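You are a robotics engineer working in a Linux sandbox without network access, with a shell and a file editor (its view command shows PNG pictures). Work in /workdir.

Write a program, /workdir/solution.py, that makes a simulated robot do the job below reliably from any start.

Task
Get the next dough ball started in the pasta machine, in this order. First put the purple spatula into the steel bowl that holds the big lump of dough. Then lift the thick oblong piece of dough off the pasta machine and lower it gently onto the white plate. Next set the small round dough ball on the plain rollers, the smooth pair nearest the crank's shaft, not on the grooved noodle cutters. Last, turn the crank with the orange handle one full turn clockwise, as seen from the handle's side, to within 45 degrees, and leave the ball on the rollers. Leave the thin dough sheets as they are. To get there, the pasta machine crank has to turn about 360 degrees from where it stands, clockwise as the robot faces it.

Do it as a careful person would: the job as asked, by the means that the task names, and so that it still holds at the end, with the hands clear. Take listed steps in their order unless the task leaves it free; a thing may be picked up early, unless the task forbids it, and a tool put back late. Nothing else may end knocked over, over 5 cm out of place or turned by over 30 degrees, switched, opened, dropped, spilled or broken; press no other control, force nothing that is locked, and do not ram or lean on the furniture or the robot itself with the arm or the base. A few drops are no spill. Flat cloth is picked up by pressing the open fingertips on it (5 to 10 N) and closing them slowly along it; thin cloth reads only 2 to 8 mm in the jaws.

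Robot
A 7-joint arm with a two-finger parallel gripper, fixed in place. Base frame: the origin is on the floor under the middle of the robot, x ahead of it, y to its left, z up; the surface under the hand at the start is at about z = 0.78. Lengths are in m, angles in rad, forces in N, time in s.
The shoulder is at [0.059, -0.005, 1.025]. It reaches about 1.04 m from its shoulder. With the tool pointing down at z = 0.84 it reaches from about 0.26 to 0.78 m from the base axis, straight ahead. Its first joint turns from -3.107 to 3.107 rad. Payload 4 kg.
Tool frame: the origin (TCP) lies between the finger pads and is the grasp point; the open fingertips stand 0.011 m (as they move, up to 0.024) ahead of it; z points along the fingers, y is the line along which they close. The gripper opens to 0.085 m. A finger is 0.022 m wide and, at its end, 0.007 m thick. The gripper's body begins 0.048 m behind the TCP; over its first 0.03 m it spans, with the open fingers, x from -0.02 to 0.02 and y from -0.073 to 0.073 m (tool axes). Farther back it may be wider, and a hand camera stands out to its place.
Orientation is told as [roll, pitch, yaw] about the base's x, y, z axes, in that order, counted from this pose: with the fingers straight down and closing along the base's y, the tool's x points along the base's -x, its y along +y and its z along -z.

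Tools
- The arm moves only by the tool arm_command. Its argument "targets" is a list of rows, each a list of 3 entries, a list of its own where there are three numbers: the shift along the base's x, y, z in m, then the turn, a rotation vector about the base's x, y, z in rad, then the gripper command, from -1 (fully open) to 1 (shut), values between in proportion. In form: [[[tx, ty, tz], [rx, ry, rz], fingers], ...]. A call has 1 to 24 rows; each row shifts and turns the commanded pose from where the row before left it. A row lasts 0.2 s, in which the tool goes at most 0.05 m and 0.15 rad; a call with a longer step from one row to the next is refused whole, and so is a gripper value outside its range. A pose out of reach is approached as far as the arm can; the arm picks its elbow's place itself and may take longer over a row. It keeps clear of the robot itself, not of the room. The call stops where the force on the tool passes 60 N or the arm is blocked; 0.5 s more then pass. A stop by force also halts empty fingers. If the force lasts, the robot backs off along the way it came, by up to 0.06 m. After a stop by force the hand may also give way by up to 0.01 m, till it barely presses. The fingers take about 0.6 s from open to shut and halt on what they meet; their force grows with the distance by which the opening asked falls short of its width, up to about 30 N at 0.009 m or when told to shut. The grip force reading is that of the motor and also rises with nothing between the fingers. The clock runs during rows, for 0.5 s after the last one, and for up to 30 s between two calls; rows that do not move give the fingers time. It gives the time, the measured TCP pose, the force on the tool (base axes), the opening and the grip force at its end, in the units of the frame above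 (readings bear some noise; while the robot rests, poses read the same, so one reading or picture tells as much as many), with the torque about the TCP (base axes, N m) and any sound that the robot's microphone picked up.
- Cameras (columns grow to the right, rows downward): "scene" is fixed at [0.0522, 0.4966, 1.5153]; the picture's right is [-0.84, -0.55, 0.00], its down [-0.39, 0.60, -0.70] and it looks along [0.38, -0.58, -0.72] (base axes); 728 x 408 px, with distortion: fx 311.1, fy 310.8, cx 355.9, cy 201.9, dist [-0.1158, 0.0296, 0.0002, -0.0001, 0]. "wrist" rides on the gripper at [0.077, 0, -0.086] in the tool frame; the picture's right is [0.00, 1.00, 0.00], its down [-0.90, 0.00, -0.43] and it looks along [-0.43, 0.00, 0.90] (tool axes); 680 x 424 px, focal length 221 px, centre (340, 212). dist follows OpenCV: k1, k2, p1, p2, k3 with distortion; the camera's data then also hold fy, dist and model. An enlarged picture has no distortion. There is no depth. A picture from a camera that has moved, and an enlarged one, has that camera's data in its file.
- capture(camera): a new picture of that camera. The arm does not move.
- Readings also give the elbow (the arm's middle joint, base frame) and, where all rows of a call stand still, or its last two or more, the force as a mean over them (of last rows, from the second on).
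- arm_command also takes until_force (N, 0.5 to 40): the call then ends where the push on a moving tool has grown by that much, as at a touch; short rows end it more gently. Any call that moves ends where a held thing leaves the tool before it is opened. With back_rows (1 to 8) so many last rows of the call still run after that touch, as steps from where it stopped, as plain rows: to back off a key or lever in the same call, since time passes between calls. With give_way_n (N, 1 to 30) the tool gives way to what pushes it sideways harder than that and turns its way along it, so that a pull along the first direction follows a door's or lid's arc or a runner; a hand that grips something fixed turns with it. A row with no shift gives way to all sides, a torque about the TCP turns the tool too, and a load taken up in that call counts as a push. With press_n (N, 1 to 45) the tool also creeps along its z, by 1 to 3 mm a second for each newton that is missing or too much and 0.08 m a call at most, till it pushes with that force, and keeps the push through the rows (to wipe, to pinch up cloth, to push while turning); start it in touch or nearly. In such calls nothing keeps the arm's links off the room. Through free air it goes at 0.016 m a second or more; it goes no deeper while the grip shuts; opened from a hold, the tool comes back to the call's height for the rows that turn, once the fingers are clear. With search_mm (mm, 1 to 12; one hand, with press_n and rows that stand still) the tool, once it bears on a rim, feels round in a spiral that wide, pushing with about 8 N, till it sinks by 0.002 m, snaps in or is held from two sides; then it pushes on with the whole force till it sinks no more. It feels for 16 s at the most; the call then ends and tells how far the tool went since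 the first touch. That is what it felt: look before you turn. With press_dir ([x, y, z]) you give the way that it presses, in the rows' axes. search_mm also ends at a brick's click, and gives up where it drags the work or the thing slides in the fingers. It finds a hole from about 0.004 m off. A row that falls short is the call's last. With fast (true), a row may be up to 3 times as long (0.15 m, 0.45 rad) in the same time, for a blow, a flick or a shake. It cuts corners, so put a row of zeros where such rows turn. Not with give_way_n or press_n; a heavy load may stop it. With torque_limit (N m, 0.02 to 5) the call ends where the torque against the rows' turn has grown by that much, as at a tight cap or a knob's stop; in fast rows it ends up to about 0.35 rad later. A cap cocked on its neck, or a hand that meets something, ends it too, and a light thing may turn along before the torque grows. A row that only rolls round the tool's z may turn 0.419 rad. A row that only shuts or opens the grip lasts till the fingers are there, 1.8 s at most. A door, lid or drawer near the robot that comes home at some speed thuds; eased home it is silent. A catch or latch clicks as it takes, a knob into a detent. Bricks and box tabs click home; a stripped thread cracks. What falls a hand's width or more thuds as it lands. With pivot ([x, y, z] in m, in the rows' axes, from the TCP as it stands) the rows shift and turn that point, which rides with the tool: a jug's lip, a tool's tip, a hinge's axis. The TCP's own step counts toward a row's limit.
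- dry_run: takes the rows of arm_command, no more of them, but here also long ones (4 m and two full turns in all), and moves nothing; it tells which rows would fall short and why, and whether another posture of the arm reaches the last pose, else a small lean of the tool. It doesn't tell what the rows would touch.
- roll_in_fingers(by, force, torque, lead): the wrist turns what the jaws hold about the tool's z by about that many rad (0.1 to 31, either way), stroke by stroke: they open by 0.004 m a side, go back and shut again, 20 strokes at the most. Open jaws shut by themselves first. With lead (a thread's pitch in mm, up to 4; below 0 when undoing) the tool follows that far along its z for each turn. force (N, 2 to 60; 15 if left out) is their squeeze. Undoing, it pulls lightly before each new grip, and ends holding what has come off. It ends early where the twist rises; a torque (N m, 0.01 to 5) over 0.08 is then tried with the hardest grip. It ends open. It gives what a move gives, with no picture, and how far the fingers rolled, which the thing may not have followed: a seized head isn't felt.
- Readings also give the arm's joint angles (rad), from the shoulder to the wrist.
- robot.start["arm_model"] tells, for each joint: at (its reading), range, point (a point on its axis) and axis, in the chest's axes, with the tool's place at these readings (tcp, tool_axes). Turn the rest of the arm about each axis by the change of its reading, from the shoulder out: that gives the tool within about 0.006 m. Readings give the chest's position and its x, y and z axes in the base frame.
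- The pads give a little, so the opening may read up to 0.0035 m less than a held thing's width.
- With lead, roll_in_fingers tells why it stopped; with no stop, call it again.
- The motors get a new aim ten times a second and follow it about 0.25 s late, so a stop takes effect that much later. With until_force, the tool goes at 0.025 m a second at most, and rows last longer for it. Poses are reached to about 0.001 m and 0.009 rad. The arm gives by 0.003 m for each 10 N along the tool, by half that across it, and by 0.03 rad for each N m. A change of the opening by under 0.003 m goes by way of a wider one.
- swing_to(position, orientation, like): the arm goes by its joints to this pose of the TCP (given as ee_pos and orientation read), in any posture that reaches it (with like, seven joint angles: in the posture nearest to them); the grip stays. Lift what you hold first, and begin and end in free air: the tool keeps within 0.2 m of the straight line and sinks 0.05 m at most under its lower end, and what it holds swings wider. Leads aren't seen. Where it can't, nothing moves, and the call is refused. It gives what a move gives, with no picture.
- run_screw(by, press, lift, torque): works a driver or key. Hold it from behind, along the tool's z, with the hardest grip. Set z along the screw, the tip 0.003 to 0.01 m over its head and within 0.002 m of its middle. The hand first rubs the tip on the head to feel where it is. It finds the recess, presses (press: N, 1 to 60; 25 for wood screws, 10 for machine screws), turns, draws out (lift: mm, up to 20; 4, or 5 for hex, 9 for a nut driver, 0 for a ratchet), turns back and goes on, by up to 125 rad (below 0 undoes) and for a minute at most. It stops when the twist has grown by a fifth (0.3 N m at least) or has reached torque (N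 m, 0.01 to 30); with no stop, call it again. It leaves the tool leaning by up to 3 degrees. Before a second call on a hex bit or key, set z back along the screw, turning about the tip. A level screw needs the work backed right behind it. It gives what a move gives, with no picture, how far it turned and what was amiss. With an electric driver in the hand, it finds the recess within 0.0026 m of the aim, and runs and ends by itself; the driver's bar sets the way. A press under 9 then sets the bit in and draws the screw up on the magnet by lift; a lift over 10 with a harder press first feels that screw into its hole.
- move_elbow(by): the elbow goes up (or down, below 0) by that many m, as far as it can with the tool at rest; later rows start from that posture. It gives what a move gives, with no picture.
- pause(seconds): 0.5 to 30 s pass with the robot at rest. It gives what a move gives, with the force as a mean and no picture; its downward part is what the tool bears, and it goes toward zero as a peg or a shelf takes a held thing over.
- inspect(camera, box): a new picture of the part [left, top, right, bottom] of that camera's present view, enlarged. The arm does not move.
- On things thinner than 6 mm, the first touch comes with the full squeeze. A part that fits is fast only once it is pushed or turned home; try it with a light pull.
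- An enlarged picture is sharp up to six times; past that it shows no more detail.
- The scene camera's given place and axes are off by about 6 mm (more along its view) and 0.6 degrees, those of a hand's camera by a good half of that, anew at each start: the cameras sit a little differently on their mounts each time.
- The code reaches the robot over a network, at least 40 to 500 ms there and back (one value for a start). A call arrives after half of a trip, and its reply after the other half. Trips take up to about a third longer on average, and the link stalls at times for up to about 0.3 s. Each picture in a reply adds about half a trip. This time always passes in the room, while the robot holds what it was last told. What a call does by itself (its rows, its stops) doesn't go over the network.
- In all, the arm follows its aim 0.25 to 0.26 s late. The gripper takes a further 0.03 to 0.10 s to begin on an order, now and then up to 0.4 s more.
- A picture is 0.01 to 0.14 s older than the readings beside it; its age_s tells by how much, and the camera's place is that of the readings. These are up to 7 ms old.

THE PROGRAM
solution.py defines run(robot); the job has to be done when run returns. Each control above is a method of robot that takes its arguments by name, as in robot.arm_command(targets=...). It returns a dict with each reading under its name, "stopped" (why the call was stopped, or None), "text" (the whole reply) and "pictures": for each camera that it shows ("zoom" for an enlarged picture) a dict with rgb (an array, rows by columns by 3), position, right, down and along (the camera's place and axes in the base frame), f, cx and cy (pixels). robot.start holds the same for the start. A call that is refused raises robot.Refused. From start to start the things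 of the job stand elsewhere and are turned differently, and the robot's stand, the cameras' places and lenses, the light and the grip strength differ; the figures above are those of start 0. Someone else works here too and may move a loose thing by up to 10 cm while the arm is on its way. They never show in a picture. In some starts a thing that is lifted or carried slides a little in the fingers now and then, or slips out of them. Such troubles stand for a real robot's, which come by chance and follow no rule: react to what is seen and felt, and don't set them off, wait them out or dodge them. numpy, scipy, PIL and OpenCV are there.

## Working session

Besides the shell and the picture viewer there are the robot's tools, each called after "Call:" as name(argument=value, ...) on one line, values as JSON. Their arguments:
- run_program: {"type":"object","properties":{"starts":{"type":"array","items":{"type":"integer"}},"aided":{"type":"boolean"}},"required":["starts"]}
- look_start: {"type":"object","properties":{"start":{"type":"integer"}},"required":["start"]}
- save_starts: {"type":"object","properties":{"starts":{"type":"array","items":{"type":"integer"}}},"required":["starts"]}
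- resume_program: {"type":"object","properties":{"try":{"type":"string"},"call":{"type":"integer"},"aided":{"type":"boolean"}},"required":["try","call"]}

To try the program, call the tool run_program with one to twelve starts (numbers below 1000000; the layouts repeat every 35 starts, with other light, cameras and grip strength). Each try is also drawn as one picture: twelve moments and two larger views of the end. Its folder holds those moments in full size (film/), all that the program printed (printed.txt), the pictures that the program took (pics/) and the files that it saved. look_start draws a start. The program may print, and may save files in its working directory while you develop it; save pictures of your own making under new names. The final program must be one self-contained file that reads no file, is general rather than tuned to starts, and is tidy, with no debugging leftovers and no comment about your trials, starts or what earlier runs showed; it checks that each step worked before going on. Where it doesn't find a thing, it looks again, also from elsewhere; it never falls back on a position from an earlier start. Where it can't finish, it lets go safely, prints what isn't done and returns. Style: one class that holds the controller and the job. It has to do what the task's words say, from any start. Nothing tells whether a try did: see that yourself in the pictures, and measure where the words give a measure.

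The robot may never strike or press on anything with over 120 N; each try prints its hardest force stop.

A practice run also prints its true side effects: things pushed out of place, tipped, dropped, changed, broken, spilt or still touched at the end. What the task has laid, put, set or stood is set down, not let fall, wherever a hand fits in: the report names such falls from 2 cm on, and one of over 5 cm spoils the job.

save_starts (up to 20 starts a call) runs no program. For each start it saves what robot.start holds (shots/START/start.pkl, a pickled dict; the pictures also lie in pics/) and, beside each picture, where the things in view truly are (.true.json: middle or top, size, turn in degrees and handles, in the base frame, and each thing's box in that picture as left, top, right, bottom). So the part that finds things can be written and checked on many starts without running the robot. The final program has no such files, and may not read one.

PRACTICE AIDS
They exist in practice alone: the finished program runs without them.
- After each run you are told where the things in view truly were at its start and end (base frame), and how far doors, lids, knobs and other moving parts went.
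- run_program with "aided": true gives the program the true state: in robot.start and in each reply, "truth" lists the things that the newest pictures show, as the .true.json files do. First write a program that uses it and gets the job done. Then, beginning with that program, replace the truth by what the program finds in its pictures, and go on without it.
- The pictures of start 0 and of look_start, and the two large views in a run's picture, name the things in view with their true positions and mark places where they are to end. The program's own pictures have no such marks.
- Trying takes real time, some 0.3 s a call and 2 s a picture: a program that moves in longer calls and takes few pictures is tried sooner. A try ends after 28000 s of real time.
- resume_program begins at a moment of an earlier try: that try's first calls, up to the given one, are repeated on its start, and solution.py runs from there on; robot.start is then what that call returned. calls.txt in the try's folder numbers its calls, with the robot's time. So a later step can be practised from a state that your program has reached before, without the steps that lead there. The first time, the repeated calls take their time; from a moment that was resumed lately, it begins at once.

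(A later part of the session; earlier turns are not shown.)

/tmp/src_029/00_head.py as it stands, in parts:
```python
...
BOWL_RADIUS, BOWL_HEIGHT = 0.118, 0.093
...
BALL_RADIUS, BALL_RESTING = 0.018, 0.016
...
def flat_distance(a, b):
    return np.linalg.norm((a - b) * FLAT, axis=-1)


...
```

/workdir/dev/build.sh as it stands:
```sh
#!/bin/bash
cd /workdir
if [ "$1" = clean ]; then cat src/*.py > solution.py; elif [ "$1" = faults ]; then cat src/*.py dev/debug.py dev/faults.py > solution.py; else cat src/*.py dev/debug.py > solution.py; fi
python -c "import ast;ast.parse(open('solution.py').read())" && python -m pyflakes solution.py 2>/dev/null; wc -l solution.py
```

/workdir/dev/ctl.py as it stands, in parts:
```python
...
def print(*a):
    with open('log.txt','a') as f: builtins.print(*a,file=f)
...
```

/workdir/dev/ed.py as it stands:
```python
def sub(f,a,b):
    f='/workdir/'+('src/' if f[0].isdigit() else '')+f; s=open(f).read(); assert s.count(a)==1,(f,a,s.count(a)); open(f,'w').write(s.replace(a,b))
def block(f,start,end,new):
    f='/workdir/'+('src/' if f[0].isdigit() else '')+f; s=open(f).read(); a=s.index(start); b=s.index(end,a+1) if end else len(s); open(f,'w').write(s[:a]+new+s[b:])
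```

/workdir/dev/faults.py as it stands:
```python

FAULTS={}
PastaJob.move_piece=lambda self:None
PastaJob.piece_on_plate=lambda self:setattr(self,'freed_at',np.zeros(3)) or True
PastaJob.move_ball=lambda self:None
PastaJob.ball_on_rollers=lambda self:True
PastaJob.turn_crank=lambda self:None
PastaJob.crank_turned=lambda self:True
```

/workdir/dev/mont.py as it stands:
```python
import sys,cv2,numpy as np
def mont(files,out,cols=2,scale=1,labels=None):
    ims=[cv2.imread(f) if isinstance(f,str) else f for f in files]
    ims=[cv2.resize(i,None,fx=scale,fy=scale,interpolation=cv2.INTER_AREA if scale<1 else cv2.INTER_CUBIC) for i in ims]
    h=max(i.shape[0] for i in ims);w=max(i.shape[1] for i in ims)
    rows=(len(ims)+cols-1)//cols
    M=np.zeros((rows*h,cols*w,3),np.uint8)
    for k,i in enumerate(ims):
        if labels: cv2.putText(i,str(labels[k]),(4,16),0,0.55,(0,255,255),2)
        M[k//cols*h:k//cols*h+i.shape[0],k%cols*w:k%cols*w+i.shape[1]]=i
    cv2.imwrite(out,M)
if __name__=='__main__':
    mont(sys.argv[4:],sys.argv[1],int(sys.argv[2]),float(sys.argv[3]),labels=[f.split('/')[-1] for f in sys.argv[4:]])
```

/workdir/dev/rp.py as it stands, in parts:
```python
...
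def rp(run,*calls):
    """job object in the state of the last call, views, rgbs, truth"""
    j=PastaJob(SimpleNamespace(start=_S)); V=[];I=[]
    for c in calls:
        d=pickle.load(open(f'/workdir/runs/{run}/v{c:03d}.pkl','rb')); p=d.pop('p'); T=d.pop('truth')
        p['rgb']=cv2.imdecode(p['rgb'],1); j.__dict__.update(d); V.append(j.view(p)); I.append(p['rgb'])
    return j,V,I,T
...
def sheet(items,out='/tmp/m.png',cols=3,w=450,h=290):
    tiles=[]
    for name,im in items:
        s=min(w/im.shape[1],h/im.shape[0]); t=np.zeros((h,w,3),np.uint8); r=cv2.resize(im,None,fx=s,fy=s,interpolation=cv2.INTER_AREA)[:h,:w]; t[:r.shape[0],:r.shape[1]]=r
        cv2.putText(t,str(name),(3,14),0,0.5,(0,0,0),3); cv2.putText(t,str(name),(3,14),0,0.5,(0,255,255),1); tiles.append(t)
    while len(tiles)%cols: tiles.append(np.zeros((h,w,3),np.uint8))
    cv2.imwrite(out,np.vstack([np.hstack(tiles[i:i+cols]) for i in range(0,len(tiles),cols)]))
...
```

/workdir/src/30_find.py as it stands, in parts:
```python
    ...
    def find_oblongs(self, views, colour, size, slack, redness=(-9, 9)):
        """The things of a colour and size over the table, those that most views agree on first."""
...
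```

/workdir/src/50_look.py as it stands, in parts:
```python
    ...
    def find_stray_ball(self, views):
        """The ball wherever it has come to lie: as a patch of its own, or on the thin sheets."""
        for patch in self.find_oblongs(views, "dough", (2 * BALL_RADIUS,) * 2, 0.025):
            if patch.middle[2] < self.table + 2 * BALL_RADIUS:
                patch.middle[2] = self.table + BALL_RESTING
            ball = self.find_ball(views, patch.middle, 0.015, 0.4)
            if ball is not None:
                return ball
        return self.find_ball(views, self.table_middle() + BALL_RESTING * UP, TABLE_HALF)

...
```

```bash
cd /workdir && awk '$1>=93 && $1<=165' runs/041_start112/log.txt | grep -v HOLD | cut -c1-160
```

```text
 95 145.2     = find_ball [0.863  0.0598 0.7963] 0.75
 95 145.2   = locate_ball [0.863  0.0598 0.7963] 
 95 145.2   = roomiest ([0.8589 0.0595 0.8076] <(3, 3)>) [0.08 0.35]
 99 152.4   = find_ball [0.8622 0.0613 0.7963] 0.61
102 157.6      TRUE dough ball [0.864, 0.061, 0.796]   
103 158.6   = take None (([0.8583, 0.0615, 0.8078]), 0.0284, 2.7, [0.194, 1.194, 0.426, 0.679, -0.475, 0.969, 0.183])
104 160.4      CALL arm_command  [0.8482 0.06   0.8358] F [-0.3, 1.6, -0.1] w 0.0275 e held thing left the tool; the commanded pose is now the measured one 
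104 160.4      TRUE dough ball [0.855, 0.059, 0.797]   
106 162.0 ! move_ball Mishap('the fingers are empty') 
106 162.0 > recover
109 166.4   = release None (([0.7977, 0.057 , 0.9707]), 0.0399, 0.2, [0.237, 0.878, 0.44, 0.84, -0.394, 1.127, 0.182])
110 167.8 > ball_on_rollers
114 172.3   = find_ball None 0.61
114 172.3 = ball_on_rollers False 
114 172.3 > move_ball
114 172.3   > locate_ball
118 177.1     = find_ball [0.6776 0.1739 0.8651] 0.47
118 177.1     = find_stray_ball [0.6776 0.1739 0.8651] 
122 180.3     = find_ball [0.6683 0.1816 0.8651] 0.56
122 180.3   = locate_ball [0.6683 0.1816 0.8651] 
125 185.1   = find_ball [0.6741 0.1889 0.8651] 0.36
127 188.9      CALL arm_command 3 [0.6724 0.1839 0.8877] F [0.8, -0.6, 0.3] w 0.06 ommanded pose now lies on the row's line, as far along as the tool got 
128 189.7      TRUE purple spatula [0.665, 0.215, 0.868] 54.0 23 
132 194.1   ! take Mishap('the fingers are empty') 
132 194.1 ! move_ball Mishap('the fingers are empty') 
132 194.1 > recover
135 198.1   = release None (([0.6702, 0.1828, 0.9685]), 0.0401, 0.0, [0.353, 0.873, 0.187, 0.756, -0.143, 1.52, 1.297])
136 199.6 > ball_on_rollers
140 204.4   = find_ball None 0.36
140 204.4 = ball_on_rollers False 
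140 204.4 > move_ball
140 204.4   > locate_ball
144 209.8     = find_ball [0.8601 0.0589 0.796 ] 0.66
144 209.8     = find_stray_ball [0.8601 0.0589 0.796 ] 
148 213.4     = find_ball [0.8581 0.0601 0.796 ] 0.67
148 213.4   = locate_ball [0.8581 0.0601 0.796 ] 
148 213.4   = roomiest ([0.8546 0.0598 0.8075] <(3, 3)>) [0.08 0.3 ]
152 221.4   = find_ball [0.8502 0.062  0.796 ] 0.39
157 228.8   = take None (([0.8509, 0.0603, 0.8069]), 0.0239, 1.3, [0.183, 1.227, 0.459, 0.586, -0.492, 1.086, 0.171])
158 230.2      TRUE dough ball [0.846, 0.06, 0.826]   
159 232.2      TRUE dough ball [0.806, 0.055, 0.957]   
161 237.4      TRUE dough ball [0.564, -0.384, 0.957]   
162 239.1      TRUE dough ball [0.565, -0.383, 0.935]   
163 239.9      TRUE dough ball [0.567, -0.384, 0.937]   
164 242.5      CALL arm_command 1.5 [ 0.5685 -0.3853  0.9261] F [-0.6, -0.7, 0.1] w 0.0213 ommanded pose now lies on the row's line, as far along as the tool go
164 242.5      TRUE dough ball [0.568, -0.386, 0.916]   
165 243.7      TRUE dough ball [0.568, -0.383, 0.914]   
```

```bash
cd /workdir && python dev/rp.py 041_start112 116 118 120 122 125 152 && cat > /tmp/t18.py <<'E'
import sys; sys.path.insert(0,'/workdir/dev')
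from rp import *
j,V,I,T=rp('041_start112',116,118)
for p in j.find_oblongs(V,'dough',(2*BALL_RADIUS,)*2,0.025): print(p)
print(j.bowl,j.plate)
E
python /tmp/t18.py
```

```text
namespace(misfit=np.float64(0.017110371308166283), middle=array([0.6793, 0.1702, 0.8651]), along=array([0.1755, 0.9845, 0.    ]))
namespace(misfit=np.float64(0.018551387048936416), middle=array([0.8546, 0.0608, 0.8024]), along=array([-0.9976, -0.0698,  0.    ]))
[0.6087 0.2086 0.873 ] [0.2984 0.0354 0.799 ]
```

View /tmp/m.png

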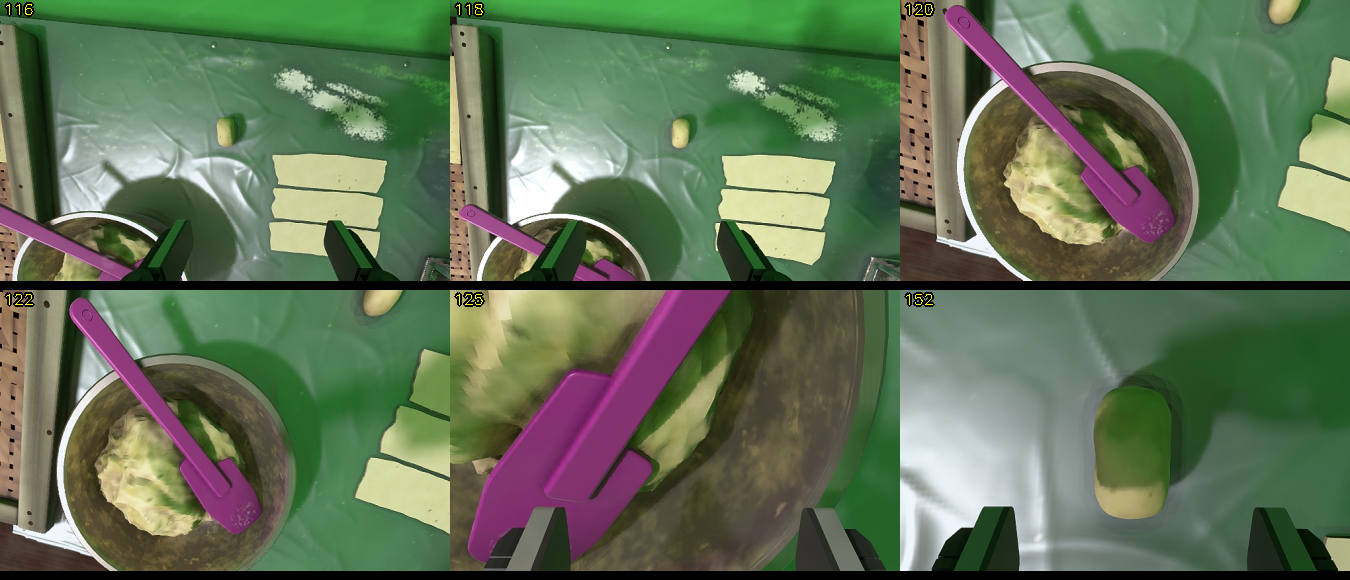

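```bash
cd /workdir && python - <<'E'
import sys; sys.path.insert(0,'dev')
from ed import *
sub('50_look.py','''0.025):
            if patch.middle[2] < self.table + 2 * BALL_RADIUS:''','''0.025):
            if flat_distance(patch.middle, self.bowl) < BOWL_RADIUS:  # a part of the big lump
                continue
            if patch.middle[2] < self.table + 2 * BALL_RADIUS:''')
E
cat > /tmp/t18.py <<'E'
import sys; sys.path.insert(0,'/workdir/dev')
from rp import *
j,V,I,T=rp('041_start112',116,118)
print(j.find_stray_ball(V))
E
python /tmp/t18.py; grep -n "self.bowl = \|self.bowl is" src/*.py
```

```text
[0.8571 0.0607 0.796 ]
src/10_motion.py:16:        self.spatula = self.bowl = self.rests = self.plate = self.ball = None
src/30_find.py:68:        if spot is None or (self.bowl is not None and flat_distance(spot, self.bowl) < BOWL_RADIUS):
src/40_plan.py:85:        if self.bowl is not None:
src/50_look.py:50:        self.plate, self.bowl = self.find_plate(views), self.find_bowl(views)
src/50_look.py:90:            if self.bowl is None:
src/50_look.py:91:                self.bowl = self.search("bowl", self.find_bowl)
src/50_look.py:95:            self.bowl = last
src/50_look.py:99:                self.bowl = (first + last) / 2
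src/60_job.py:122:        self.bowl = self.find_bowl(views, self.bowl)
src/60_job.py:123:        if self.bowl is None:
```

```bash
cd /workdir && dev/build.sh clean; awk 'length>100' solution.py; grep -n -i "debug\|truth\|pickle\|open(\|start [0-9]\|TODO" solution.py; cp -r src /tmp/src_final1; md5sum solution.py
```

```text
1326 solution.py
1f80efa3079d736851fa8c193233f717  solution.py
```

Call:
run_program(starts=[25,26,27,28,29,30,31,32,33,34])

```text
start 25: the program ran to its end; ended at 266 s after 168 calls; force stops 0; side effects: none; picture: runs/042_start25/film.png
truly, at the start (base frame, m): purple spatula middle [0.275, -0.565, 0.784], turned 73.0 degrees; floury dough bowl middle [0.516, -0.317, 0.827], turned 128.0 degrees; flattened dough piece middle [0.095, -0.657, 0.901]; side plate middle [0.177, -0.359, 0.79], turned 53.0 degrees; dough ball middle [0.651, -0.571, 0.795]; pasta machine rollers top [0.13, -0.672, 0.893], turned -138.0 degrees; pasta machine crank middle [0.112, -0.6, 0.871], turned to -0.0 degrees (shut 0.0, open 360.0); dough lump middle [0.52, -0.334, 0.827]
truly, at the end (base frame, m): purple spatula middle [0.449, -0.34, 0.869], turned -113.0 degrees; floury dough bowl middle [0.516, -0.317, 0.827], turned 128.0 degrees; flattened dough piece middle [0.194, -0.356, 0.793]; side plate middle [0.177, -0.359, 0.79], turned 53.0 degrees; dough ball middle [0.13, -0.671, 0.911]; pasta machine rollers top [0.13, -0.672, 0.893], turned -138.0 degrees; pasta machine crank middle [0.112, -0.6, 0.872], turned to 363.2 degrees (shut 0.0, open 360.0); plain roller middle [0.119, -0.681, 0.88], turned to 363.2 degrees (shut 0.0, open 360.0); dough sheet middle [0.383, -0.573, 0.782]; left wide noodle roller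 middle [0.08, -0.716, 0.887], turned to 0.0 degrees (shut 0.0, open 360.0); dough lump middle [0.52, -0.334, 0.827]; right wide noodle roller middle [0.068, -0.727, 0.887], turned to 0.0 degrees (shut 0.0, open 360.0); dough sheet middle [0.427, -0.619, 0.782]; left fine noodle roller middle [0.054, -0.74, 0.887], turned to 0.0 degrees (shut 0.0, open 360.0); right fine noodle roller middle [0.041, -0.751, 0.887], turned to 0.0 degrees (shut 0.0, open 360.0)
truly, parts that move: pasta machine crank turns from 0 (shut) to 360 (open) degrees: -0 at the start, -0.3 to 363.3 on the way, 363.2 at the end; plain roller turns from 0 (shut) to 360 (open) degrees: -0 at the start, -0.3 to 363.3 on the way, 363.2 at the end; right wide noodle roller turns from 0 (shut) to 360 (open) degrees: 0 at the start, 0 to 0 on the way, 0 at the end; left wide noodle roller turns from 0 (shut) to 360 (open) degrees: 0 at the start, 0 to 0 on the way, 0 at the end; left fine noodle roller turns from 0 (shut) to 360 (open) degrees: 0 at the start, 0 to 0 on the way, 0 at the end; right fine noodle roller turns from 0 (shut) to 360 (open) degrees: 0 at the start, 0 to 0 on the way, 0 at the end; thickness dial turns from 0 (shut) to 270 (open) degrees: 45 at the start, 45 to 45 on the way, 45 at the end
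The job is done.

start 26: the program ran to its end; ended at 332 s after 167 calls; force stops 0; side effects: none; picture: runs/042_start26/film.png
truly, at the start (base frame, m): purple spatula middle [0.484, -0.235, 0.784], turned 1.0 degrees; floury dough bowl middle [0.663, 0.114, 0.827], turned -159.0 degrees; flattened dough piece middle [0.532, -0.447, 0.901]; side plate middle [0.284, 0.14, 0.79], turned 170.0 degrees; dough ball middle [0.864, 0.007, 0.795]; pasta machine rollers top [0.566, -0.434, 0.893], turned -93.0 degrees; pasta machine crank middle [0.503, -0.395, 0.871], turned to -0.0 degrees (shut 0.0, open 360.0); dough lump middle [0.68, 0.113, 0.827]
truly, at the end (base frame, m): purple spatula middle [0.614, 0.139, 0.867], turned 103.0 degrees; floury dough bowl middle [0.663, 0.114, 0.827], turned -159.0 degrees; flattened dough piece middle [0.278, 0.154, 0.792]; side plate middle [0.284, 0.14, 0.79], turned 170.0 degrees; dough ball middle [0.568, -0.433, 0.911]; pasta machine rollers top [0.566, -0.434, 0.893], turned -93.0 degrees; pasta machine crank middle [0.503, -0.395, 0.872], turned to 361.3 degrees (shut 0.0, open 360.0); plain roller middle [0.566, -0.448, 0.88], turned to 361.3 degrees (shut 0.0, open 360.0); left wide noodle roller middle [0.563, -0.5, 0.887], turned to 0.0 degrees (shut 0.0, open 360.0); thickness dial middle [0.668, -0.436, 0.88], turned to 45.0 degrees (shut 0.0, open 270.0); dough sheet middle [0.676, -0.185, 0.782]; right wide noodle roller middle [0.562, -0.517, 0.887], turned to 0.0 degrees (shut 0.0, open 360.0); left fine noodle roller middle [0.561, -0.535, 0.887], turned to 0.0 degrees (shut 0.0, open 360.0); right fine noodle roller middle [0.56, -0.552, 0.887], turned to 0.0 degrees (shut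 0.0, open 360.0); dough sheet middle [0.74, -0.186, 0.782]; baking powder lid middle [0.75, -0.485, 0.884], turned 100.0 degrees
truly, parts that move: pasta machine crank turns from 0 (shut) to 360 (open) degrees: -0 at the start, -0.6 to 361.3 on the way, 361.3 at the end; plain roller turns from 0 (shut) to 360 (open) degrees: -0 at the start, -0.6 to 361.3 on the way, 361.3 at the end; thickness dial turns from 0 (shut) to 270 (open) degrees: 45 at the start, 45 to 45 on the way, 45 at the end; right wide noodle roller turns from 0 (shut) to 360 (open) degrees: 0 at the start, 0 to 0 on the way, 0 at the end; right fine noodle roller turns from 0 (shut) to 360 (open) degrees: 0 at the start, 0 to 0 on the way, 0 at the end; left wide noodle roller turns from 0 (shut) to 360 (open) degrees: 0 at the start, 0 to 0 on the way, 0 at the end; left fine noodle roller turns from 0 (shut) to 360 (open) degrees: 0 at the start, 0 to 0 on the way, 0 at the end
The job is done.

start 27: the program ran to its end; ended at 381 s after 198 calls; force stops 0; side effects: none; picture: runs/042_start27/film.png
truly, at the start (base frame, m): purple spatula middle [0.573, -0.243, 0.784], turned 72.0 degrees; floury dough bowl middle [0.684, 0.092, 0.827], turned -109.0 degrees; flattened dough piece middle [0.532, -0.447, 0.901]; side plate middle [0.298, -0.085, 0.79], turned 12.0 degrees; dough ball middle [0.864, 0.007, 0.795]; pasta machine rollers top [0.566, -0.434, 0.893], turned -93.0 degrees; pasta machine crank middle [0.503, -0.395, 0.871], turned to -0.0 degrees (shut 0.0, open 360.0); plain roller middle [0.566, -0.448, 0.88], turned to -0.0 degrees (shut 0.0, open 360.0); left wide noodle roller middle [0.563, -0.5, 0.887], turned to 0.0 degrees (shut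 0.0, open 360.0); right wide noodle roller middle [0.562, -0.517, 0.887], turned to 0.0 degrees (shut 0.0, open 360.0); left fine noodle roller middle [0.561, -0.535, 0.887], turned to 0.0 degrees (shut 0.0, open 360.0); thickness dial middle [0.668, -0.436, 0.88], turned to 45.0 degrees (shut 0.0, open 270.0); right fine noodle roller middle [0.56, -0.552, 0.887], turned to 0.0 degrees (shut 0.0, open 360.0); dough sheet middle [0.676, -0.185, 0.782]
truly, at the end (base frame, m): purple spatula middle [0.612, 0.044, 0.872], turned 163.0 degrees; floury dough bowl middle [0.684, 0.092, 0.827], turned -109.0 degrees; flattened dough piece middle [0.305, -0.072, 0.793]; side plate middle [0.298, -0.085, 0.79], turned 12.0 degrees; dough ball middle [0.568, -0.431, 0.91]; pasta machine rollers top [0.566, -0.434, 0.893], turned -93.0 degrees; pasta machine crank middle [0.503, -0.395, 0.872], turned to 361.5 degrees (shut 0.0, open 360.0); plain roller middle [0.566, -0.448, 0.88], turned to 361.5 degrees (shut 0.0, open 360.0); dough sheet middle [0.676, -0.185, 0.782]; left wide noodle roller middle [0.563, -0.5, 0.887], turned to 0.0 degrees (shut 0.0, open 360.0); thickness dial middle [0.668, -0.436, 0.88], turned to 45.0 degrees (shut 0.0, open 270.0); right wide noodle roller middle [0.562, -0.517, 0.887], turned to 0.0 degrees (shut 0.0, open 360.0); left fine noodle roller middle [0.561, -0.535, 0.887], turned to 0.0 degrees (shut 0.0, open 360.0); dough sheet middle [0.74, -0.186, 0.782]; right fine noodle roller middle [0.56, -0.552, 0.887], turned to 0.0 degrees (shut 0.0, open 360.0); baking powder lid middle [0.75, -0.485, 0.884], turned 100.0 degrees
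truly, parts that move: pasta machine crank turns from 0 (shut) to 360 (open) degrees: -0 at the start, -0.6 to 361.5 on the way, 361.5 at the end; plain roller turns from 0 (shut) to 360 (open) degrees: -0 at the start, -0.6 to 361.5 on the way, 361.5 at the end; left wide noodle roller turns from 0 (shut) to 360 (open) degrees: 0 at the start, 0 to 0 on the way, 0 at the end; right wide noodle roller turns from 0 (shut) to 360 (open) degrees: 0 at the start, 0 to 0 on the way, 0 at the end; left fine noodle roller turns from 0 (shut) to 360 (open) degrees: 0 at the start, 0 to 0 on the way, 0 at the end; thickness dial turns from 0 (shut) to 270 (open) degrees: 45 at the start, 45 to 45 on the way, 45 at the end; right fine noodle roller turns from 0 (shut) to 360 (open) degrees: 0 at the start, 0 to 0 on the way, 0 at the end
Starting over: the fingers are empty.
Starting over: the fingers are empty.
The job is done.

start 28: the program ran to its end; ended at 297 s after 175 calls; force stops 0; side effects: none; picture: runs/042_start28/film.png
truly, at the start (base frame, m): purple spatula middle [0.54, 0.309, 0.787], turned -105.0 degrees; floury dough bowl middle [0.376, 0.607, 0.827], turned -46.0 degrees; flattened dough piece middle [0.727, 0.096, 0.901]; side plate middle [0.218, 0.364, 0.79], turned -137.0 degrees; dough ball middle [0.641, 0.651, 0.795]; pasta machine rollers top [0.742, 0.13, 0.893], turned -48.0 degrees; pasta machine crank middle [0.671, 0.112, 0.871], turned to -0.0 degrees (shut 0.0, open 360.0); plain roller middle [0.752, 0.119, 0.88], turned to -0.0 degrees (shut 0.0, open 360.0); left wide noodle roller middle [0.787, 0.081, 0.887], turned to 0.0 degrees (shut 0.0, open 360.0); right wide noodle roller middle [0.798,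 0.068, 0.887], turned to 0.0 degrees (shut 0.0, open 360.0); left fine noodle roller middle [0.81, 0.054, 0.887], turned to 0.0 degrees (shut 0.0, open 360.0); right fine noodle roller middle [0.822, 0.042, 0.887], turned to 0.0 degrees (shut 0.0, open 360.0); thickness dial middle [0.816, 0.199, 0.88], turned to 45.0 degrees (shut 0.0, open 270.0)
truly, at the end (base frame, m): purple spatula middle [0.401, 0.552, 0.869], turned -114.0 degrees; floury dough bowl middle [0.376, 0.607, 0.827], turned -46.0 degrees; flattened dough piece middle [0.215, 0.368, 0.793]; side plate middle [0.218, 0.364, 0.79], turned -137.0 degrees; dough ball middle [0.743, 0.131, 0.911]; pasta machine rollers top [0.742, 0.13, 0.893], turned -48.0 degrees; pasta machine crank middle [0.67, 0.112, 0.872], turned to 362.6 degrees (shut 0.0, open 360.0); dough sheet middle [0.633, 0.376, 0.782]; dough lump middle [0.37, 0.623, 0.827]; dough sheet middle [0.689, 0.428, 0.782]
truly, parts that move: pasta machine crank turns from 0 (shut) to 360 (open) degrees: -0 at the start, -0.5 to 362.6 on the way, 362.6 at the end; plain roller turns from 0 (shut) to 360 (open) degrees: -0 at the start, -0.5 to 362.6 on the way, 362.6 at the end; left wide noodle roller turns from 0 (shut) to 360 (open) degrees: 0 at the start, 0 to 0 on the way, 0 at the end; right wide noodle roller turns from 0 (shut) to 360 (open) degrees: 0 at the start, 0 to 0 on the way, 0 at the end; left fine noodle roller turns from 0 (shut) to 360 (open) degrees: 0 at the start, 0 to 0 on the way, 0 at the end; right fine noodle roller turns from 0 (shut) to 360 (open) degrees: 0 at the start, 0 to 0 on the way, 0 at the end; thickness dial turns from 0 (shut) to 270 (open) degrees: 45 at the start, 45 to 45 on the way, 45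 at the end
The job is done.

start 29: the program ran to its end; ended at 286 s after 166 calls; force stops 0; side effects: none; picture: runs/042_start29/film.png
truly, at the start (base frame, m): purple spatula middle [0.597, -0.152, 0.784], turned -82.0 degrees; floury dough bowl middle [0.608, 0.158, 0.827], turned -90.0 degrees; flattened dough piece middle [0.532, -0.447, 0.901]; side plate middle [0.33, -0.06, 0.79], turned -90.0 degrees; dough ball middle [0.864, 0.007, 0.795]; pasta machine rollers top [0.566, -0.434, 0.893], turned -93.0 degrees; pasta machine crank middle [0.503, -0.395, 0.871], turned to -0.0 degrees (shut 0.0, open 360.0); dough lump middle [0.616, 0.174, 0.827]; dough sheet middle [0.676, -0.185, 0.782]
truly, at the end (base frame, m): purple spatula middle [0.677, 0.167, 0.869], turned 54.0 degrees; floury dough bowl middle [0.608, 0.158, 0.827], turned -90.0 degrees; flattened dough piece middle [0.338, -0.047, 0.793]; side plate middle [0.33, -0.06, 0.79], turned -90.0 degrees; dough ball middle [0.566, -0.43, 0.909]; pasta machine rollers top [0.566, -0.434, 0.893], turned -93.0 degrees; pasta machine crank middle [0.503, -0.395, 0.873], turned to 364.6 degrees (shut 0.0, open 360.0); dough lump middle [0.616, 0.174, 0.827]; dough sheet middle [0.676, -0.185, 0.782]; dough sheet middle [0.74, -0.186, 0.782]; dough sheet middle [0.804, -0.176, 0.782]
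truly, parts that move: pasta machine crank turns from 0 (shut) to 360 (open) degrees: -0 at the start, -0.4 to 364.6 on the way, 364.6 at the end; plain roller turns from 0 (shut) to 360 (open) degrees: -0 at the start, -0.4 to 364.6 on the way, 364.6 at the end; thickness dial turns from 0 (shut) to 270 (open) degrees: 45 at the start, 45 to 45 on the way, 45 at the end; right wide noodle roller turns from 0 (shut) to 360 (open) degrees: 0 at the start, 0 to 0 on the way, 0 at the end; left wide noodle roller turns from 0 (shut) to 360 (open) degrees: 0 at the start, 0 to 0 on the way, 0 at the end; left fine noodle roller turns from 0 (shut) to 360 (open) degrees: 0 at the start, 0 to 0 on the way, 0 at the end; right fine noodle roller turns from 0 (shut) to 360 (open) degrees: 0 at the start, 0 to 0 on the way, 0 at the end
The job is done.

start 30: the program ran to its end; ended at 261 s after 167 calls; force stops 0; side effects: none; picture: runs/042_start30/film.png
truly, at the start (base frame, m): purple spatula middle [0.49, -0.168, 0.784], turned -95.0 degrees; floury dough bowl middle [0.608, 0.158, 0.827], turned -90.0 degrees; flattened dough piece middle [0.532, -0.447, 0.901]; side plate middle [0.298, -0.021, 0.79], turned 13.0 degrees; dough ball middle [0.864, 0.007, 0.795]; pasta machine rollers top [0.566, -0.434, 0.893], turned -93.0 degrees; pasta machine crank middle [0.503, -0.395, 0.871], turned to -0.0 degrees (shut 0.0, open 360.0); plain roller middle [0.566, -0.448, 0.88], turned to -0.0 degrees (shut 0.0, open 360.0); left wide noodle roller middle [0.563, -0.5, 0.887], turned to 0.0 degrees (shut 0.0, open 360.0); right wide noodle roller middle [0.562, -0.517, 0.887], turned to 0.0 degrees (shut 0.0, open 360.0); thickness dial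 middle [0.668, -0.436, 0.88], turned to 45.0 degrees (shut 0.0, open 270.0)
truly, at the end (base frame, m): purple spatula middle [0.677, 0.142, 0.867], turned 33.0 degrees; floury dough bowl middle [0.608, 0.158, 0.827], turned -90.0 degrees; flattened dough piece middle [0.302, -0.003, 0.793]; side plate middle [0.298, -0.021, 0.79], turned 13.0 degrees; dough ball middle [0.567, -0.433, 0.911]; pasta machine rollers top [0.566, -0.434, 0.893], turned -93.0 degrees; pasta machine crank middle [0.503, -0.395, 0.871], turned to 360.6 degrees (shut 0.0, open 360.0); dough lump middle [0.616, 0.174, 0.827]; dough sheet middle [0.676, -0.185, 0.782]; dough sheet middle [0.74, -0.186, 0.782]; dough sheet middle [0.804, -0.176, 0.782]; plain roller middle [0.566, -0.448, 0.88], turned to 360.6 degrees (shut 0.0, open 360.0)
truly, parts that move: pasta machine crank turns from 0 (shut) to 360 (open) degrees: -0 at the start, -0.3 to 360.6 on the way, 360.6 at the end; plain roller turns from 0 (shut) to 360 (open) degrees: -0 at the start, -0.3 to 360.6 on the way, 360.6 at the end; left wide noodle roller turns from 0 (shut) to 360 (open) degrees: 0 at the start, 0 to 0 on the way, 0 at the end; right wide noodle roller turns from 0 (shut) to 360 (open) degrees: 0 at the start, 0 to 0 on the way, 0 at the end; thickness dial turns from 0 (shut) to 270 (open) degrees: 45 at the start, 45 to 45 on the way, 45 at the end; left fine noodle roller turns from 0 (shut) to 360 (open) degrees: 0 at the start, 0 to 0 on the way, 0 at the end; right fine noodle roller turns from 0 (shut) to 360 (open) degrees: 0 at the start, 0 to 0 on the way, 0 at the end
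The job is done.

start 31: the program ran to its end; ended at 307 s after 169 calls; force stops 0; side effects: none; picture: runs/042_start31/film.png
truly, at the start (base frame, m): purple spatula middle [0.574, -0.134, 0.784], turned -107.0 degrees; floury dough bowl middle [0.587, 0.169, 0.827], turned 0.0 degrees; flattened dough piece middle [0.532, -0.447, 0.901]; side plate middle [0.274, 0.012, 0.79], turned -90.0 degrees; dough ball middle [0.864, 0.007, 0.795]; pasta machine rollers top [0.566, -0.434, 0.893], turned -93.0 degrees; pasta machine crank middle [0.503, -0.395, 0.871], turned to -0.0 degrees (shut 0.0, open 360.0); plain roller middle [0.566, -0.448, 0.88], turned to -0.0 degrees (shut 0.0, open 360.0); left wide noodle roller middle [0.563, -0.5, 0.887], turned to 0.0 degrees (shut 0.0, open 360.0); dough sheet middle [0.676, -0.185, 0.782]; thickness dial middle [0.668, -0.436, 0.88], turned to 45.0 degrees (shut 0.0, open 270.0); right wide noodle roller middle [0.562, -0.517, 0.887], turned to 0.0 degrees (shut 0.0, open 360.0); left fine noodle roller middle [0.561, -0.535, 0.887], turned to 0.0 degrees (shut 0.0, open 360.0)
truly, at the end (base frame, m): purple spatula middle [0.59, 0.226, 0.868], turned 133.0 degrees; floury dough bowl middle [0.587, 0.169, 0.827], turned 0.0 degrees; flattened dough piece middle [0.278, 0.026, 0.793]; side plate middle [0.274, 0.012, 0.79], turned -90.0 degrees; dough ball middle [0.567, -0.432, 0.911]; pasta machine rollers top [0.566, -0.434, 0.893], turned -93.0 degrees; pasta machine crank middle [0.503, -0.395, 0.872], turned to 362.5 degrees (shut 0.0, open 360.0); dough lump middle [0.571, 0.176, 0.827]; dough sheet middle [0.676, -0.185, 0.782]; dough sheet middle [0.74, -0.186, 0.782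]
truly, parts that move: pasta machine crank turns from 0 (shut) to 360 (open) degrees: -0 at the start, -0.5 to 362.5 on the way, 362.5 at the end; plain roller turns from 0 (shut) to 360 (open) degrees: -0 at the start, -0.5 to 362.5 on the way, 362.5 at the end; left wide noodle roller turns from 0 (shut) to 360 (open) degrees: 0 at the start, 0 to 0 on the way, 0 at the end; thickness dial turns from 0 (shut) to 270 (open) degrees: 45 at the start, 45 to 45 on the way, 45 at the end; right wide noodle roller turns from 0 (shut) to 360 (open) degrees: 0 at the start, 0 to 0 on the way, 0 at the end; left fine noodle roller turns from 0 (shut) to 360 (open) degrees: 0 at the start, 0 to 0 on the way, 0 at the end; right fine noodle roller turns from 0 (shut) to 360 (open) degrees: 0 at the start, 0 to 0 on the way, 0 at the end
The job is done.

start 32: the program ran to its end; ended at 300 s after 168 calls; force stops 0; side effects: none; picture: runs/042_start32/film.png
truly, at the start (base frame, m): purple spatula middle [0.589, -0.16, 0.785], turned -69.0 degrees; floury dough bowl middle [0.667, 0.15, 0.827], turned -100.0 degrees; flattened dough piece middle [0.532, -0.447, 0.901]; side plate middle [0.363, 0.014, 0.79], turned 101.0 degrees; dough ball middle [0.864, 0.007, 0.795]; pasta machine rollers top [0.566, -0.434, 0.893], turned -93.0 degrees; pasta machine crank middle [0.503, -0.395, 0.871], turned to -0.0 degrees (shut 0.0, open 360.0)
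truly, at the end (base frame, m): purple spatula middle [0.732, 0.135, 0.868], turned 34.0 degrees; floury dough bowl middle [0.667, 0.15, 0.827], turned -100.0 degrees; flattened dough piece middle [0.366, 0.031, 0.793]; side plate middle [0.363, 0.014, 0.79], turned 101.0 degrees; dough ball middle [0.568, -0.433, 0.911]; pasta machine rollers top [0.566, -0.434, 0.893], turned -93.0 degrees; pasta machine crank middle [0.503, -0.395, 0.872], turned to 361.2 degrees (shut 0.0, open 360.0); dough lump middle [0.677, 0.164, 0.827]; dough sheet middle [0.676, -0.185, 0.782]; dough sheet middle [0.74, -0.186, 0.782]; dough sheet middle [0.804, -0.176, 0.782]
truly, parts that move: pasta machine crank turns from 0 (shut) to 360 (open) degrees: -0 at the start, -0.4 to 361.2 on the way, 361.2 at the end; plain roller turns from 0 (shut) to 360 (open) degrees: -0 at the start, -0.4 to 361.2 on the way, 361.2 at the end; thickness dial turns from 0 (shut) to 270 (open) degrees: 45 at the start, 45 to 45 on the way, 45 at the end; right wide noodle roller turns from 0 (shut) to 360 (open) degrees: 0 at the start, 0 to 0 on the way, 0 at the end; left fine noodle roller turns from 0 (shut) to 360 (open) degrees: 0 at the start, 0 to 0 on the way, 0 at the end; right fine noodle roller turns from 0 (shut) to 360 (open) degrees: 0 at the start, 0 to 0 on the way, 0 at the end; left wide noodle roller turns from 0 (shut) to 360 (open) degrees: 0 at the start, 0 to 0 on the way, 0 at the end
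The job is done.

start 33: the program ran to its end; ended at 311 s after 198 calls; force stops 0; side effects: none; picture: runs/042_start33/film.png
truly, at the start (base frame, m): purple spatula middle [0.618, -0.19, 0.784], turned 81.0 degrees; floury dough bowl middle [0.615, 0.2, 0.827], turned 99.0 degrees; flattened dough piece middle [0.532, -0.397, 0.901]; side plate middle [0.383, -0.092, 0.79], turned 154.0 degrees; dough ball middle [0.864, 0.057, 0.795]; pasta machine rollers top [0.566, -0.384, 0.893], turned -93.0 degrees; pasta machine crank middle [0.503, -0.345, 0.871], turned to -0.0 degrees (shut 0.0, open 360.0)
truly, at the end (base frame, m): purple spatula middle [0.546, 0.202, 0.868], turned -135.0 degrees; floury dough bowl middle [0.615, 0.2, 0.827], turned 99.0 degrees; flattened dough piece middle [0.392, -0.076, 0.793]; side plate middle [0.383, -0.092, 0.79], turned 154.0 degrees; dough ball middle [0.566, -0.383, 0.912]; pasta machine rollers top [0.566, -0.384, 0.893], turned -93.0 degrees; pasta machine crank middle [0.503, -0.345, 0.871], turned to 360.7 degrees (shut 0.0, open 360.0); plain roller middle [0.566, -0.398, 0.88], turned to 360.7 degrees (shut 0.0, open 360.0); thickness dial middle [0.668, -0.386, 0.88], turned to 45.0 degrees (shut 0.0, open 270.0); left wide noodle roller middle [0.563, -0.45, 0.887], turned to 0.0 degrees (shut 0.0, open 360.0); dough sheet middle [0.674, -0.135, 0.782]; right wide noodle roller middle [0.562, -0.467, 0.887], turned to 0.0 degrees (shut 0.0, open 360.0); left fine noodle roller middle [0.561, -0.485, 0.887], turned to 0.0 degrees (shut 0.0, open 360.0); right fine noodle roller middle [0.56, -0.502, 0.887], turned to 0.0 degrees (shut 0.0, open 360.0); dough sheet middle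 [0.74, -0.136, 0.782]; baking powder lid middle [0.75, -0.435, 0.884], turned 100.0 degrees
truly, parts that move: pasta machine crank turns from 0 (shut) to 360 (open) degrees: -0 at the start, -0.4 to 360.8 on the way, 360.7 at the end; plain roller turns from 0 (shut) to 360 (open) degrees: -0 at the start, -0.4 to 360.8 on the way, 360.7 at the end; thickness dial turns from 0 (shut) to 270 (open) degrees: 45 at the start, 45 to 45 on the way, 45 at the end; right wide noodle roller turns from 0 (shut) to 360 (open) degrees: 0 at the start, 0 to 0 on the way, 0 at the end; right fine noodle roller turns from 0 (shut) to 360 (open) degrees: 0 at the start, 0 to 0 on the way, 0 at the end; left wide noodle roller turns from 0 (shut) to 360 (open) degrees: 0 at the start, 0 to 0 on the way, 0 at the end; left fine noodle roller turns from 0 (shut) to 360 (open) degrees: 0 at the start, 0 to 0 on the way, 0 at the end
Starting over: the fingers are empty.
The job is done.

start 34: the program ran to its end; ended at 276 s after 172 calls; force stops 0; side effects: none; picture: runs/042_start34/film.png
truly, at the start (base frame, m): purple spatula middle [0.576, -0.25, 0.784], turned -63.0 degrees; floury dough bowl middle [0.596, 0.116, 0.827], turned 173.0 degrees; flattened dough piece middle [0.532, -0.447, 0.901]; side plate middle [0.304, 0.098, 0.79], turned 1.0 degrees; dough ball middle [0.864, 0.007, 0.795]; pasta machine rollers top [0.566, -0.434, 0.893], turned -93.0 degrees; pasta machine crank middle [0.503, -0.395, 0.871], turned to -0.0 degrees (shut 0.0, open 360.0); dough lump middle [0.611, 0.107, 0.827]; dough sheet middle [0.676, -0.185, 0.782]; dough sheet middle [0.74, -0.186, 0.782]
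truly, at the end (base frame, m): purple spatula middle [0.567, 0.054, 0.869], turned -67.0 degrees; floury dough bowl middle [0.596, 0.116, 0.827], turned 173.0 degrees; flattened dough piece middle [0.304, 0.108, 0.793]; side plate middle [0.304, 0.098, 0.79], turned 1.0 degrees; dough ball middle [0.567, -0.433, 0.912]; pasta machine rollers top [0.566, -0.434, 0.893], turned -93.0 degrees; pasta machine crank middle [0.503, -0.395, 0.871], turned to 360.4 degrees (shut 0.0, open 360.0); dough sheet middle [0.676, -0.185, 0.782]; dough lump middle [0.612, 0.107, 0.827]; plain roller middle [0.566, -0.448, 0.88], turned to 360.4 degrees (shut 0.0, open 360.0); dough sheet middle [0.74, -0.186, 0.782]; thickness dial middle [0.668, -0.436, 0.88], turned to 45.0 degrees (shut 0.0, open 270.0); left wide noodle roller middle [0.563, -0.5, 0.887], turned to 0.0 degrees (shut 0.0, open 360.0); dough sheet middle [0.804, -0.176, 0.782]; right wide noodle roller middle [0.562, -0.517, 0.887], turned to 0.0 degrees (shut 0.0, open 360.0)
truly, parts that move: pasta machine crank turns from 0 (shut) to 360 (open) degrees: -0 at the start, -0.4 to 360.4 on the way, 360.4 at the end; plain roller turns from 0 (shut) to 360 (open) degrees: -0 at the start, -0.4 to 360.4 on the way, 360.4 at the end; right wide noodle roller turns from 0 (shut) to 360 (open) degrees: 0 at the start, 0 to 0 on the way, 0 at the end; thickness dial turns from 0 (shut) to 270 (open) degrees: 45 at the start, 45 to 45 on the way, 45 at the end; left fine noodle roller turns from 0 (shut) to 360 (open) degrees: 0 at the start, 0 to 0 on the way, 0 at the end; right fine noodle roller turns from 0 (shut) to 360 (open) degrees: 0 at the start, 0 to 0 on the way, 0 at the end; left wide noodle roller turns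 from 0 (shut) to 360 (open) degrees: 0 at the start, 0 to 0 on the way, 0 at the end
The job is done.
```

View /workdir/runs/042_start27/film.png

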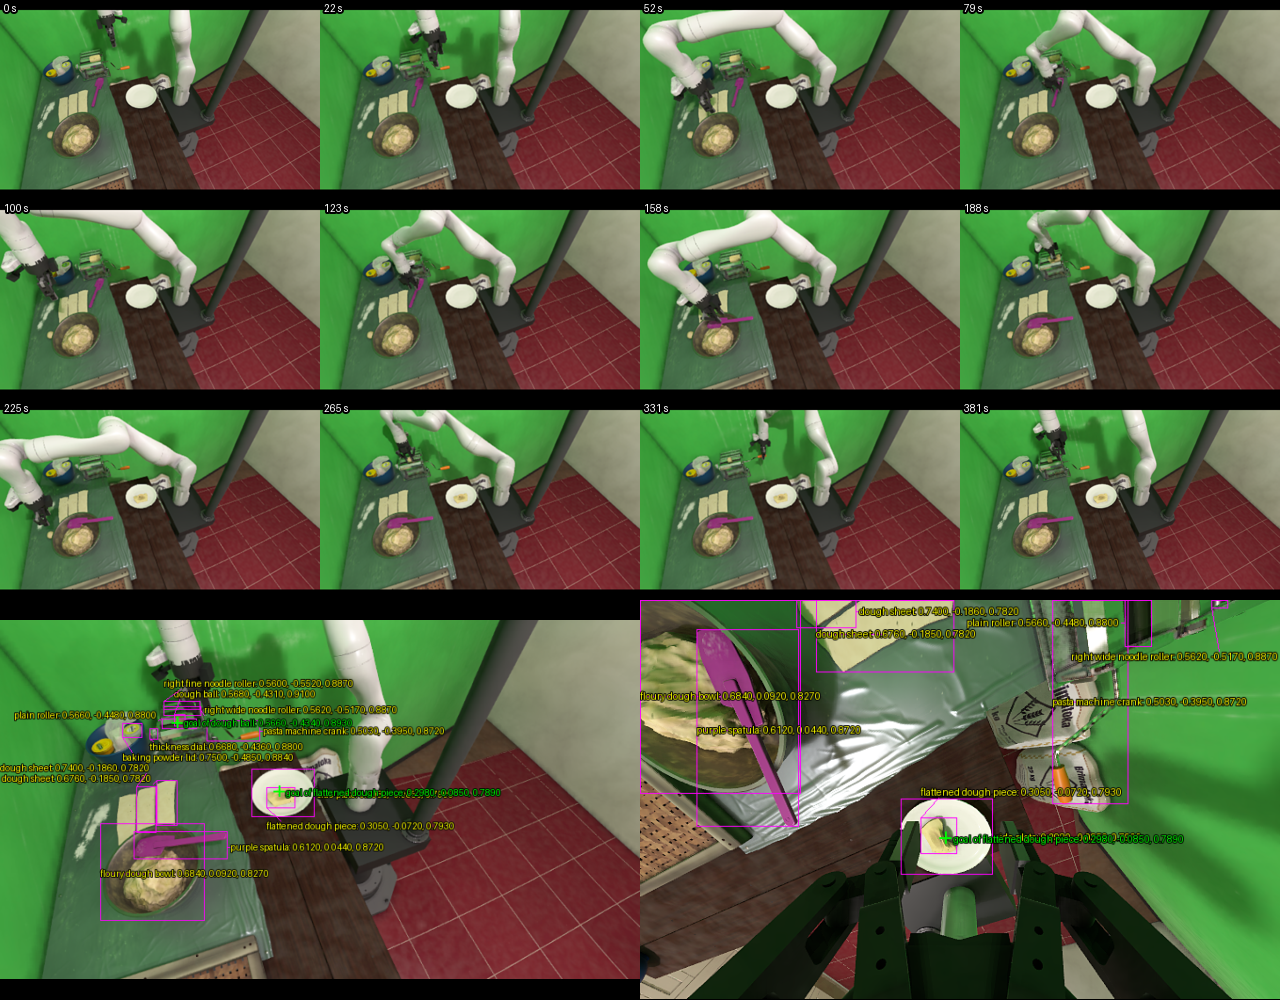

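View /workdir/runs/042_start28/film.png

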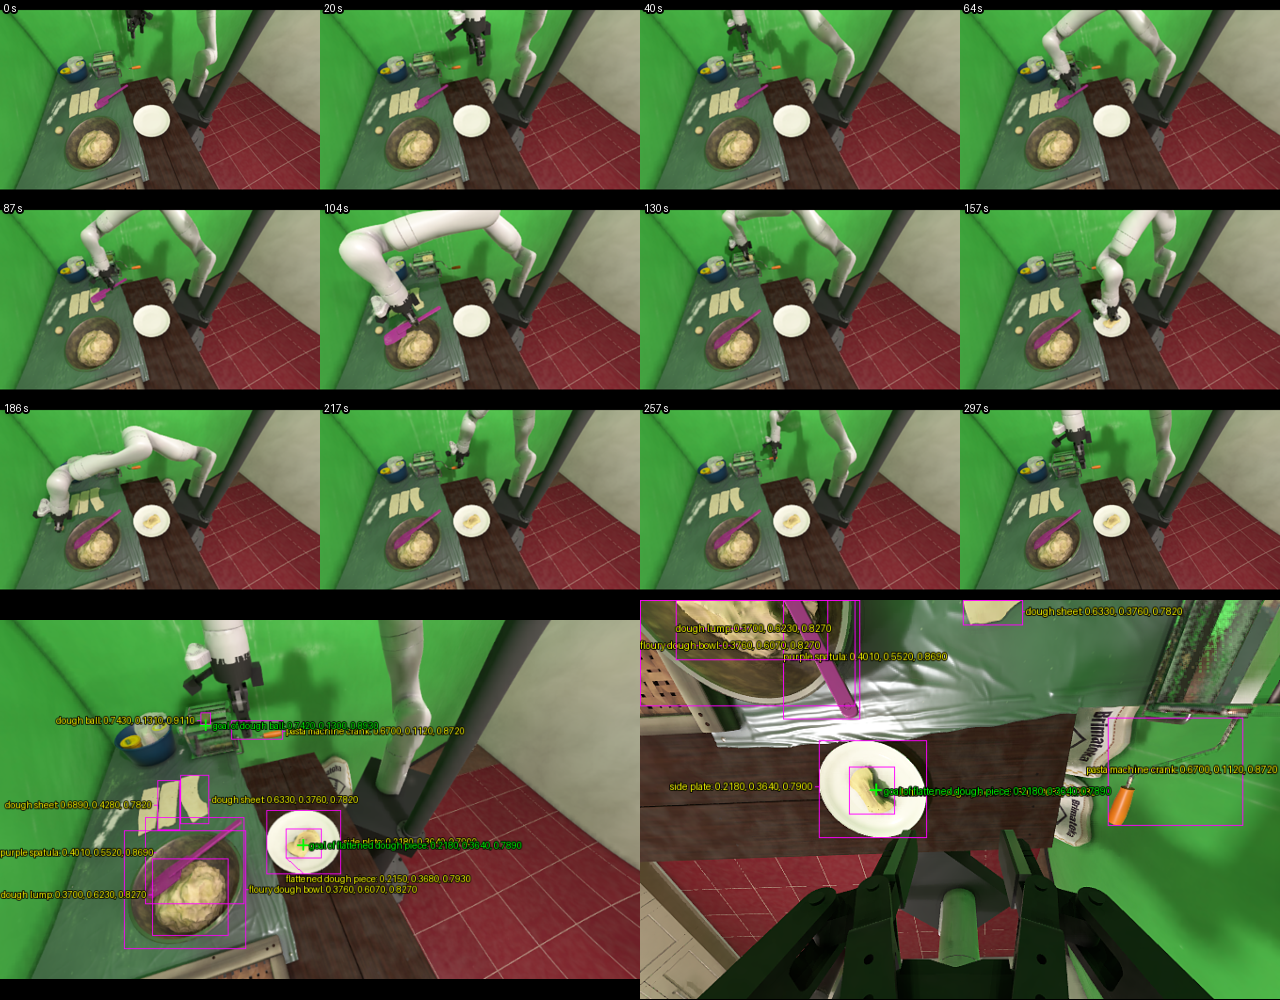

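```bash
cd /workdir && ls runs/042_start27 runs/042_start27/film; ls runs/042_start27/pics | grep png | tr '\n' ' '; echo; ls runs/042_start33/pics | grep png | tr '\n' ' '; cat runs/042_start27/printed.txt
```

```text
runs/042_start27:
calls.txt
film
film.png
pics
printed.txt
solution.py

runs/042_start27/film:
00_0s.png
01_22s.png
02_52s.png
03_79s.png
04_100s.png
05_123s.png
06_158s.png
07_188s.png
08_225s.png
09_265s.png
10_331s.png
11_381s.png
000_scene.png 000_wrist.png 003_wrist.png 005_wrist.png 008_wrist.png 010_wrist.png 013_wrist.png 016_zoom.png 018_zoom.png 021_zoom.png 023_zoom.png 026_zoom.png 028_zoom.png 031_zoom.png 033_zoom.png 035_zoom.png 038_zoom.png 040_zoom.png 046_wrist.png 063_zoom.png 065_zoom.png 067_zoom.png 070_zoom.png 072_zoom.png 075_zoom.png 077_zoom.png 082_wrist.png 096_wrist.png 106_zoom.png 108_zoom.png 111_zoom.png 113_zoom.png 115_zoom.png 132_wrist.png 135_wrist.png 141_zoom.png 143_zoom.png 146_zoom.png 152_zoom.png 170_zoom.png 172_zoom.png 174_zoom.png 177_zoom.png 221_zoom.png 224_zoom.png 226_zoom.png 228_zoom.png 230_zoom.png 232_zoom.png 
000_scene.png 000_wrist.png 003_wrist.png 005_wrist.png 008_wrist.png 010_wrist.png 013_wrist.png 016_zoom.png 018_zoom.png 020_zoom.png 022_zoom.png 026_zoom.png 028_zoom.png 031_zoom.png 033_zoom.png 035_zoom.png 038_zoom.png 040_zoom.png 045_wrist.png 061_zoom.png 063_zoom.png 065_zoom.png 067_zoom.png 070_zoom.png 072_zoom.png 075_zoom.png 081_wrist.png 096_wrist.png 099_wrist.png 105_zoom.png 107_zoom.png 110_zoom.png 112_zoom.png 114_zoom.png 130_wrist.png 135_wrist.png 141_zoom.png 143_zoom.png 145_zoom.png 151_zoom.png 168_zoom.png 170_zoom.png 172_zoom.png 174_zoom.png 220_zoom.png 222_zoom.png 224_zoom.png 226_zoom.png 228_zoom.png 230_zoom.png Starting over: the fingers are empty.
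Starting over: the fingers are empty.
The job is done.
```

```bash
cd /workdir && cat > /tmp/t19.py <<'E'
import sys; sys.path.insert(0,'/workdir/dev')
from rp import *
it=[]
for s,fs in ((27,('040_zoom','046_wrist','075_zoom','096_wrist','106_zoom')),(33,('040_zoom','045_wrist','072_zoom','096_wrist','105_zoom'))):
    for f in fs: it.append((f'{s} {f}',cv2.imread(f'runs/042_start{s}/pics/{f}.png')))
for s in range(25,35):
    it.append((f'{s} end',cv2.imread(sorted(glob.glob(f'runs/042_start{s}/pics/*.png'))[-1])))
sheet(it,cols=5,w=300,h=200)
E
python /tmp/t19.py; sed -n 46,60p runs/042_start27/calls.txt | tr '\n' ';'; echo; sed -n 45,58p runs/042_start33/calls.txt | tr '\n' ';'; echo; sed -n 94,104p runs/042_start27/calls.txt | tr '\n' ';'; cmp solution.py runs/042_start27/solution.py && echo same
```

```text
46 91.8 s arm_command;47 93.5 s arm_command;48 95.1 s arm_command;49 100.1 s arm_command;50 100.5 s inspect;51 102.2 s arm_command;52 102.7 s inspect;53 104.6 s arm_command;54 104.9 s inspect;55 106.4 s arm_command;56 106.7 s inspect;57 108.2 s arm_command;58 108.5 s inspect;59 113.1 s arm_command;60 113.4 s inspect;
45 77.4 s arm_command;46 78.6 s arm_command;47 80.0 s arm_command;48 84.2 s arm_command;49 84.3 s inspect;50 85.6 s arm_command;51 85.7 s inspect;52 87.2 s arm_command;53 87.4 s inspect;54 88.4 s arm_command;55 88.5 s inspect;56 89.6 s arm_command;57 89.7 s inspect;58 94.4 s arm_command;
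94 175.4 s inspect;95 178.0 s arm_command;96 179.9 s arm_command;97 181.0 s arm_command;98 182.9 s arm_command;99 184.3 s arm_command;100 186.6 s arm_command;101 188.3 s arm_command;102 189.5 s arm_command;103 191.4 s arm_command;104 193.3 s arm_command;same
```

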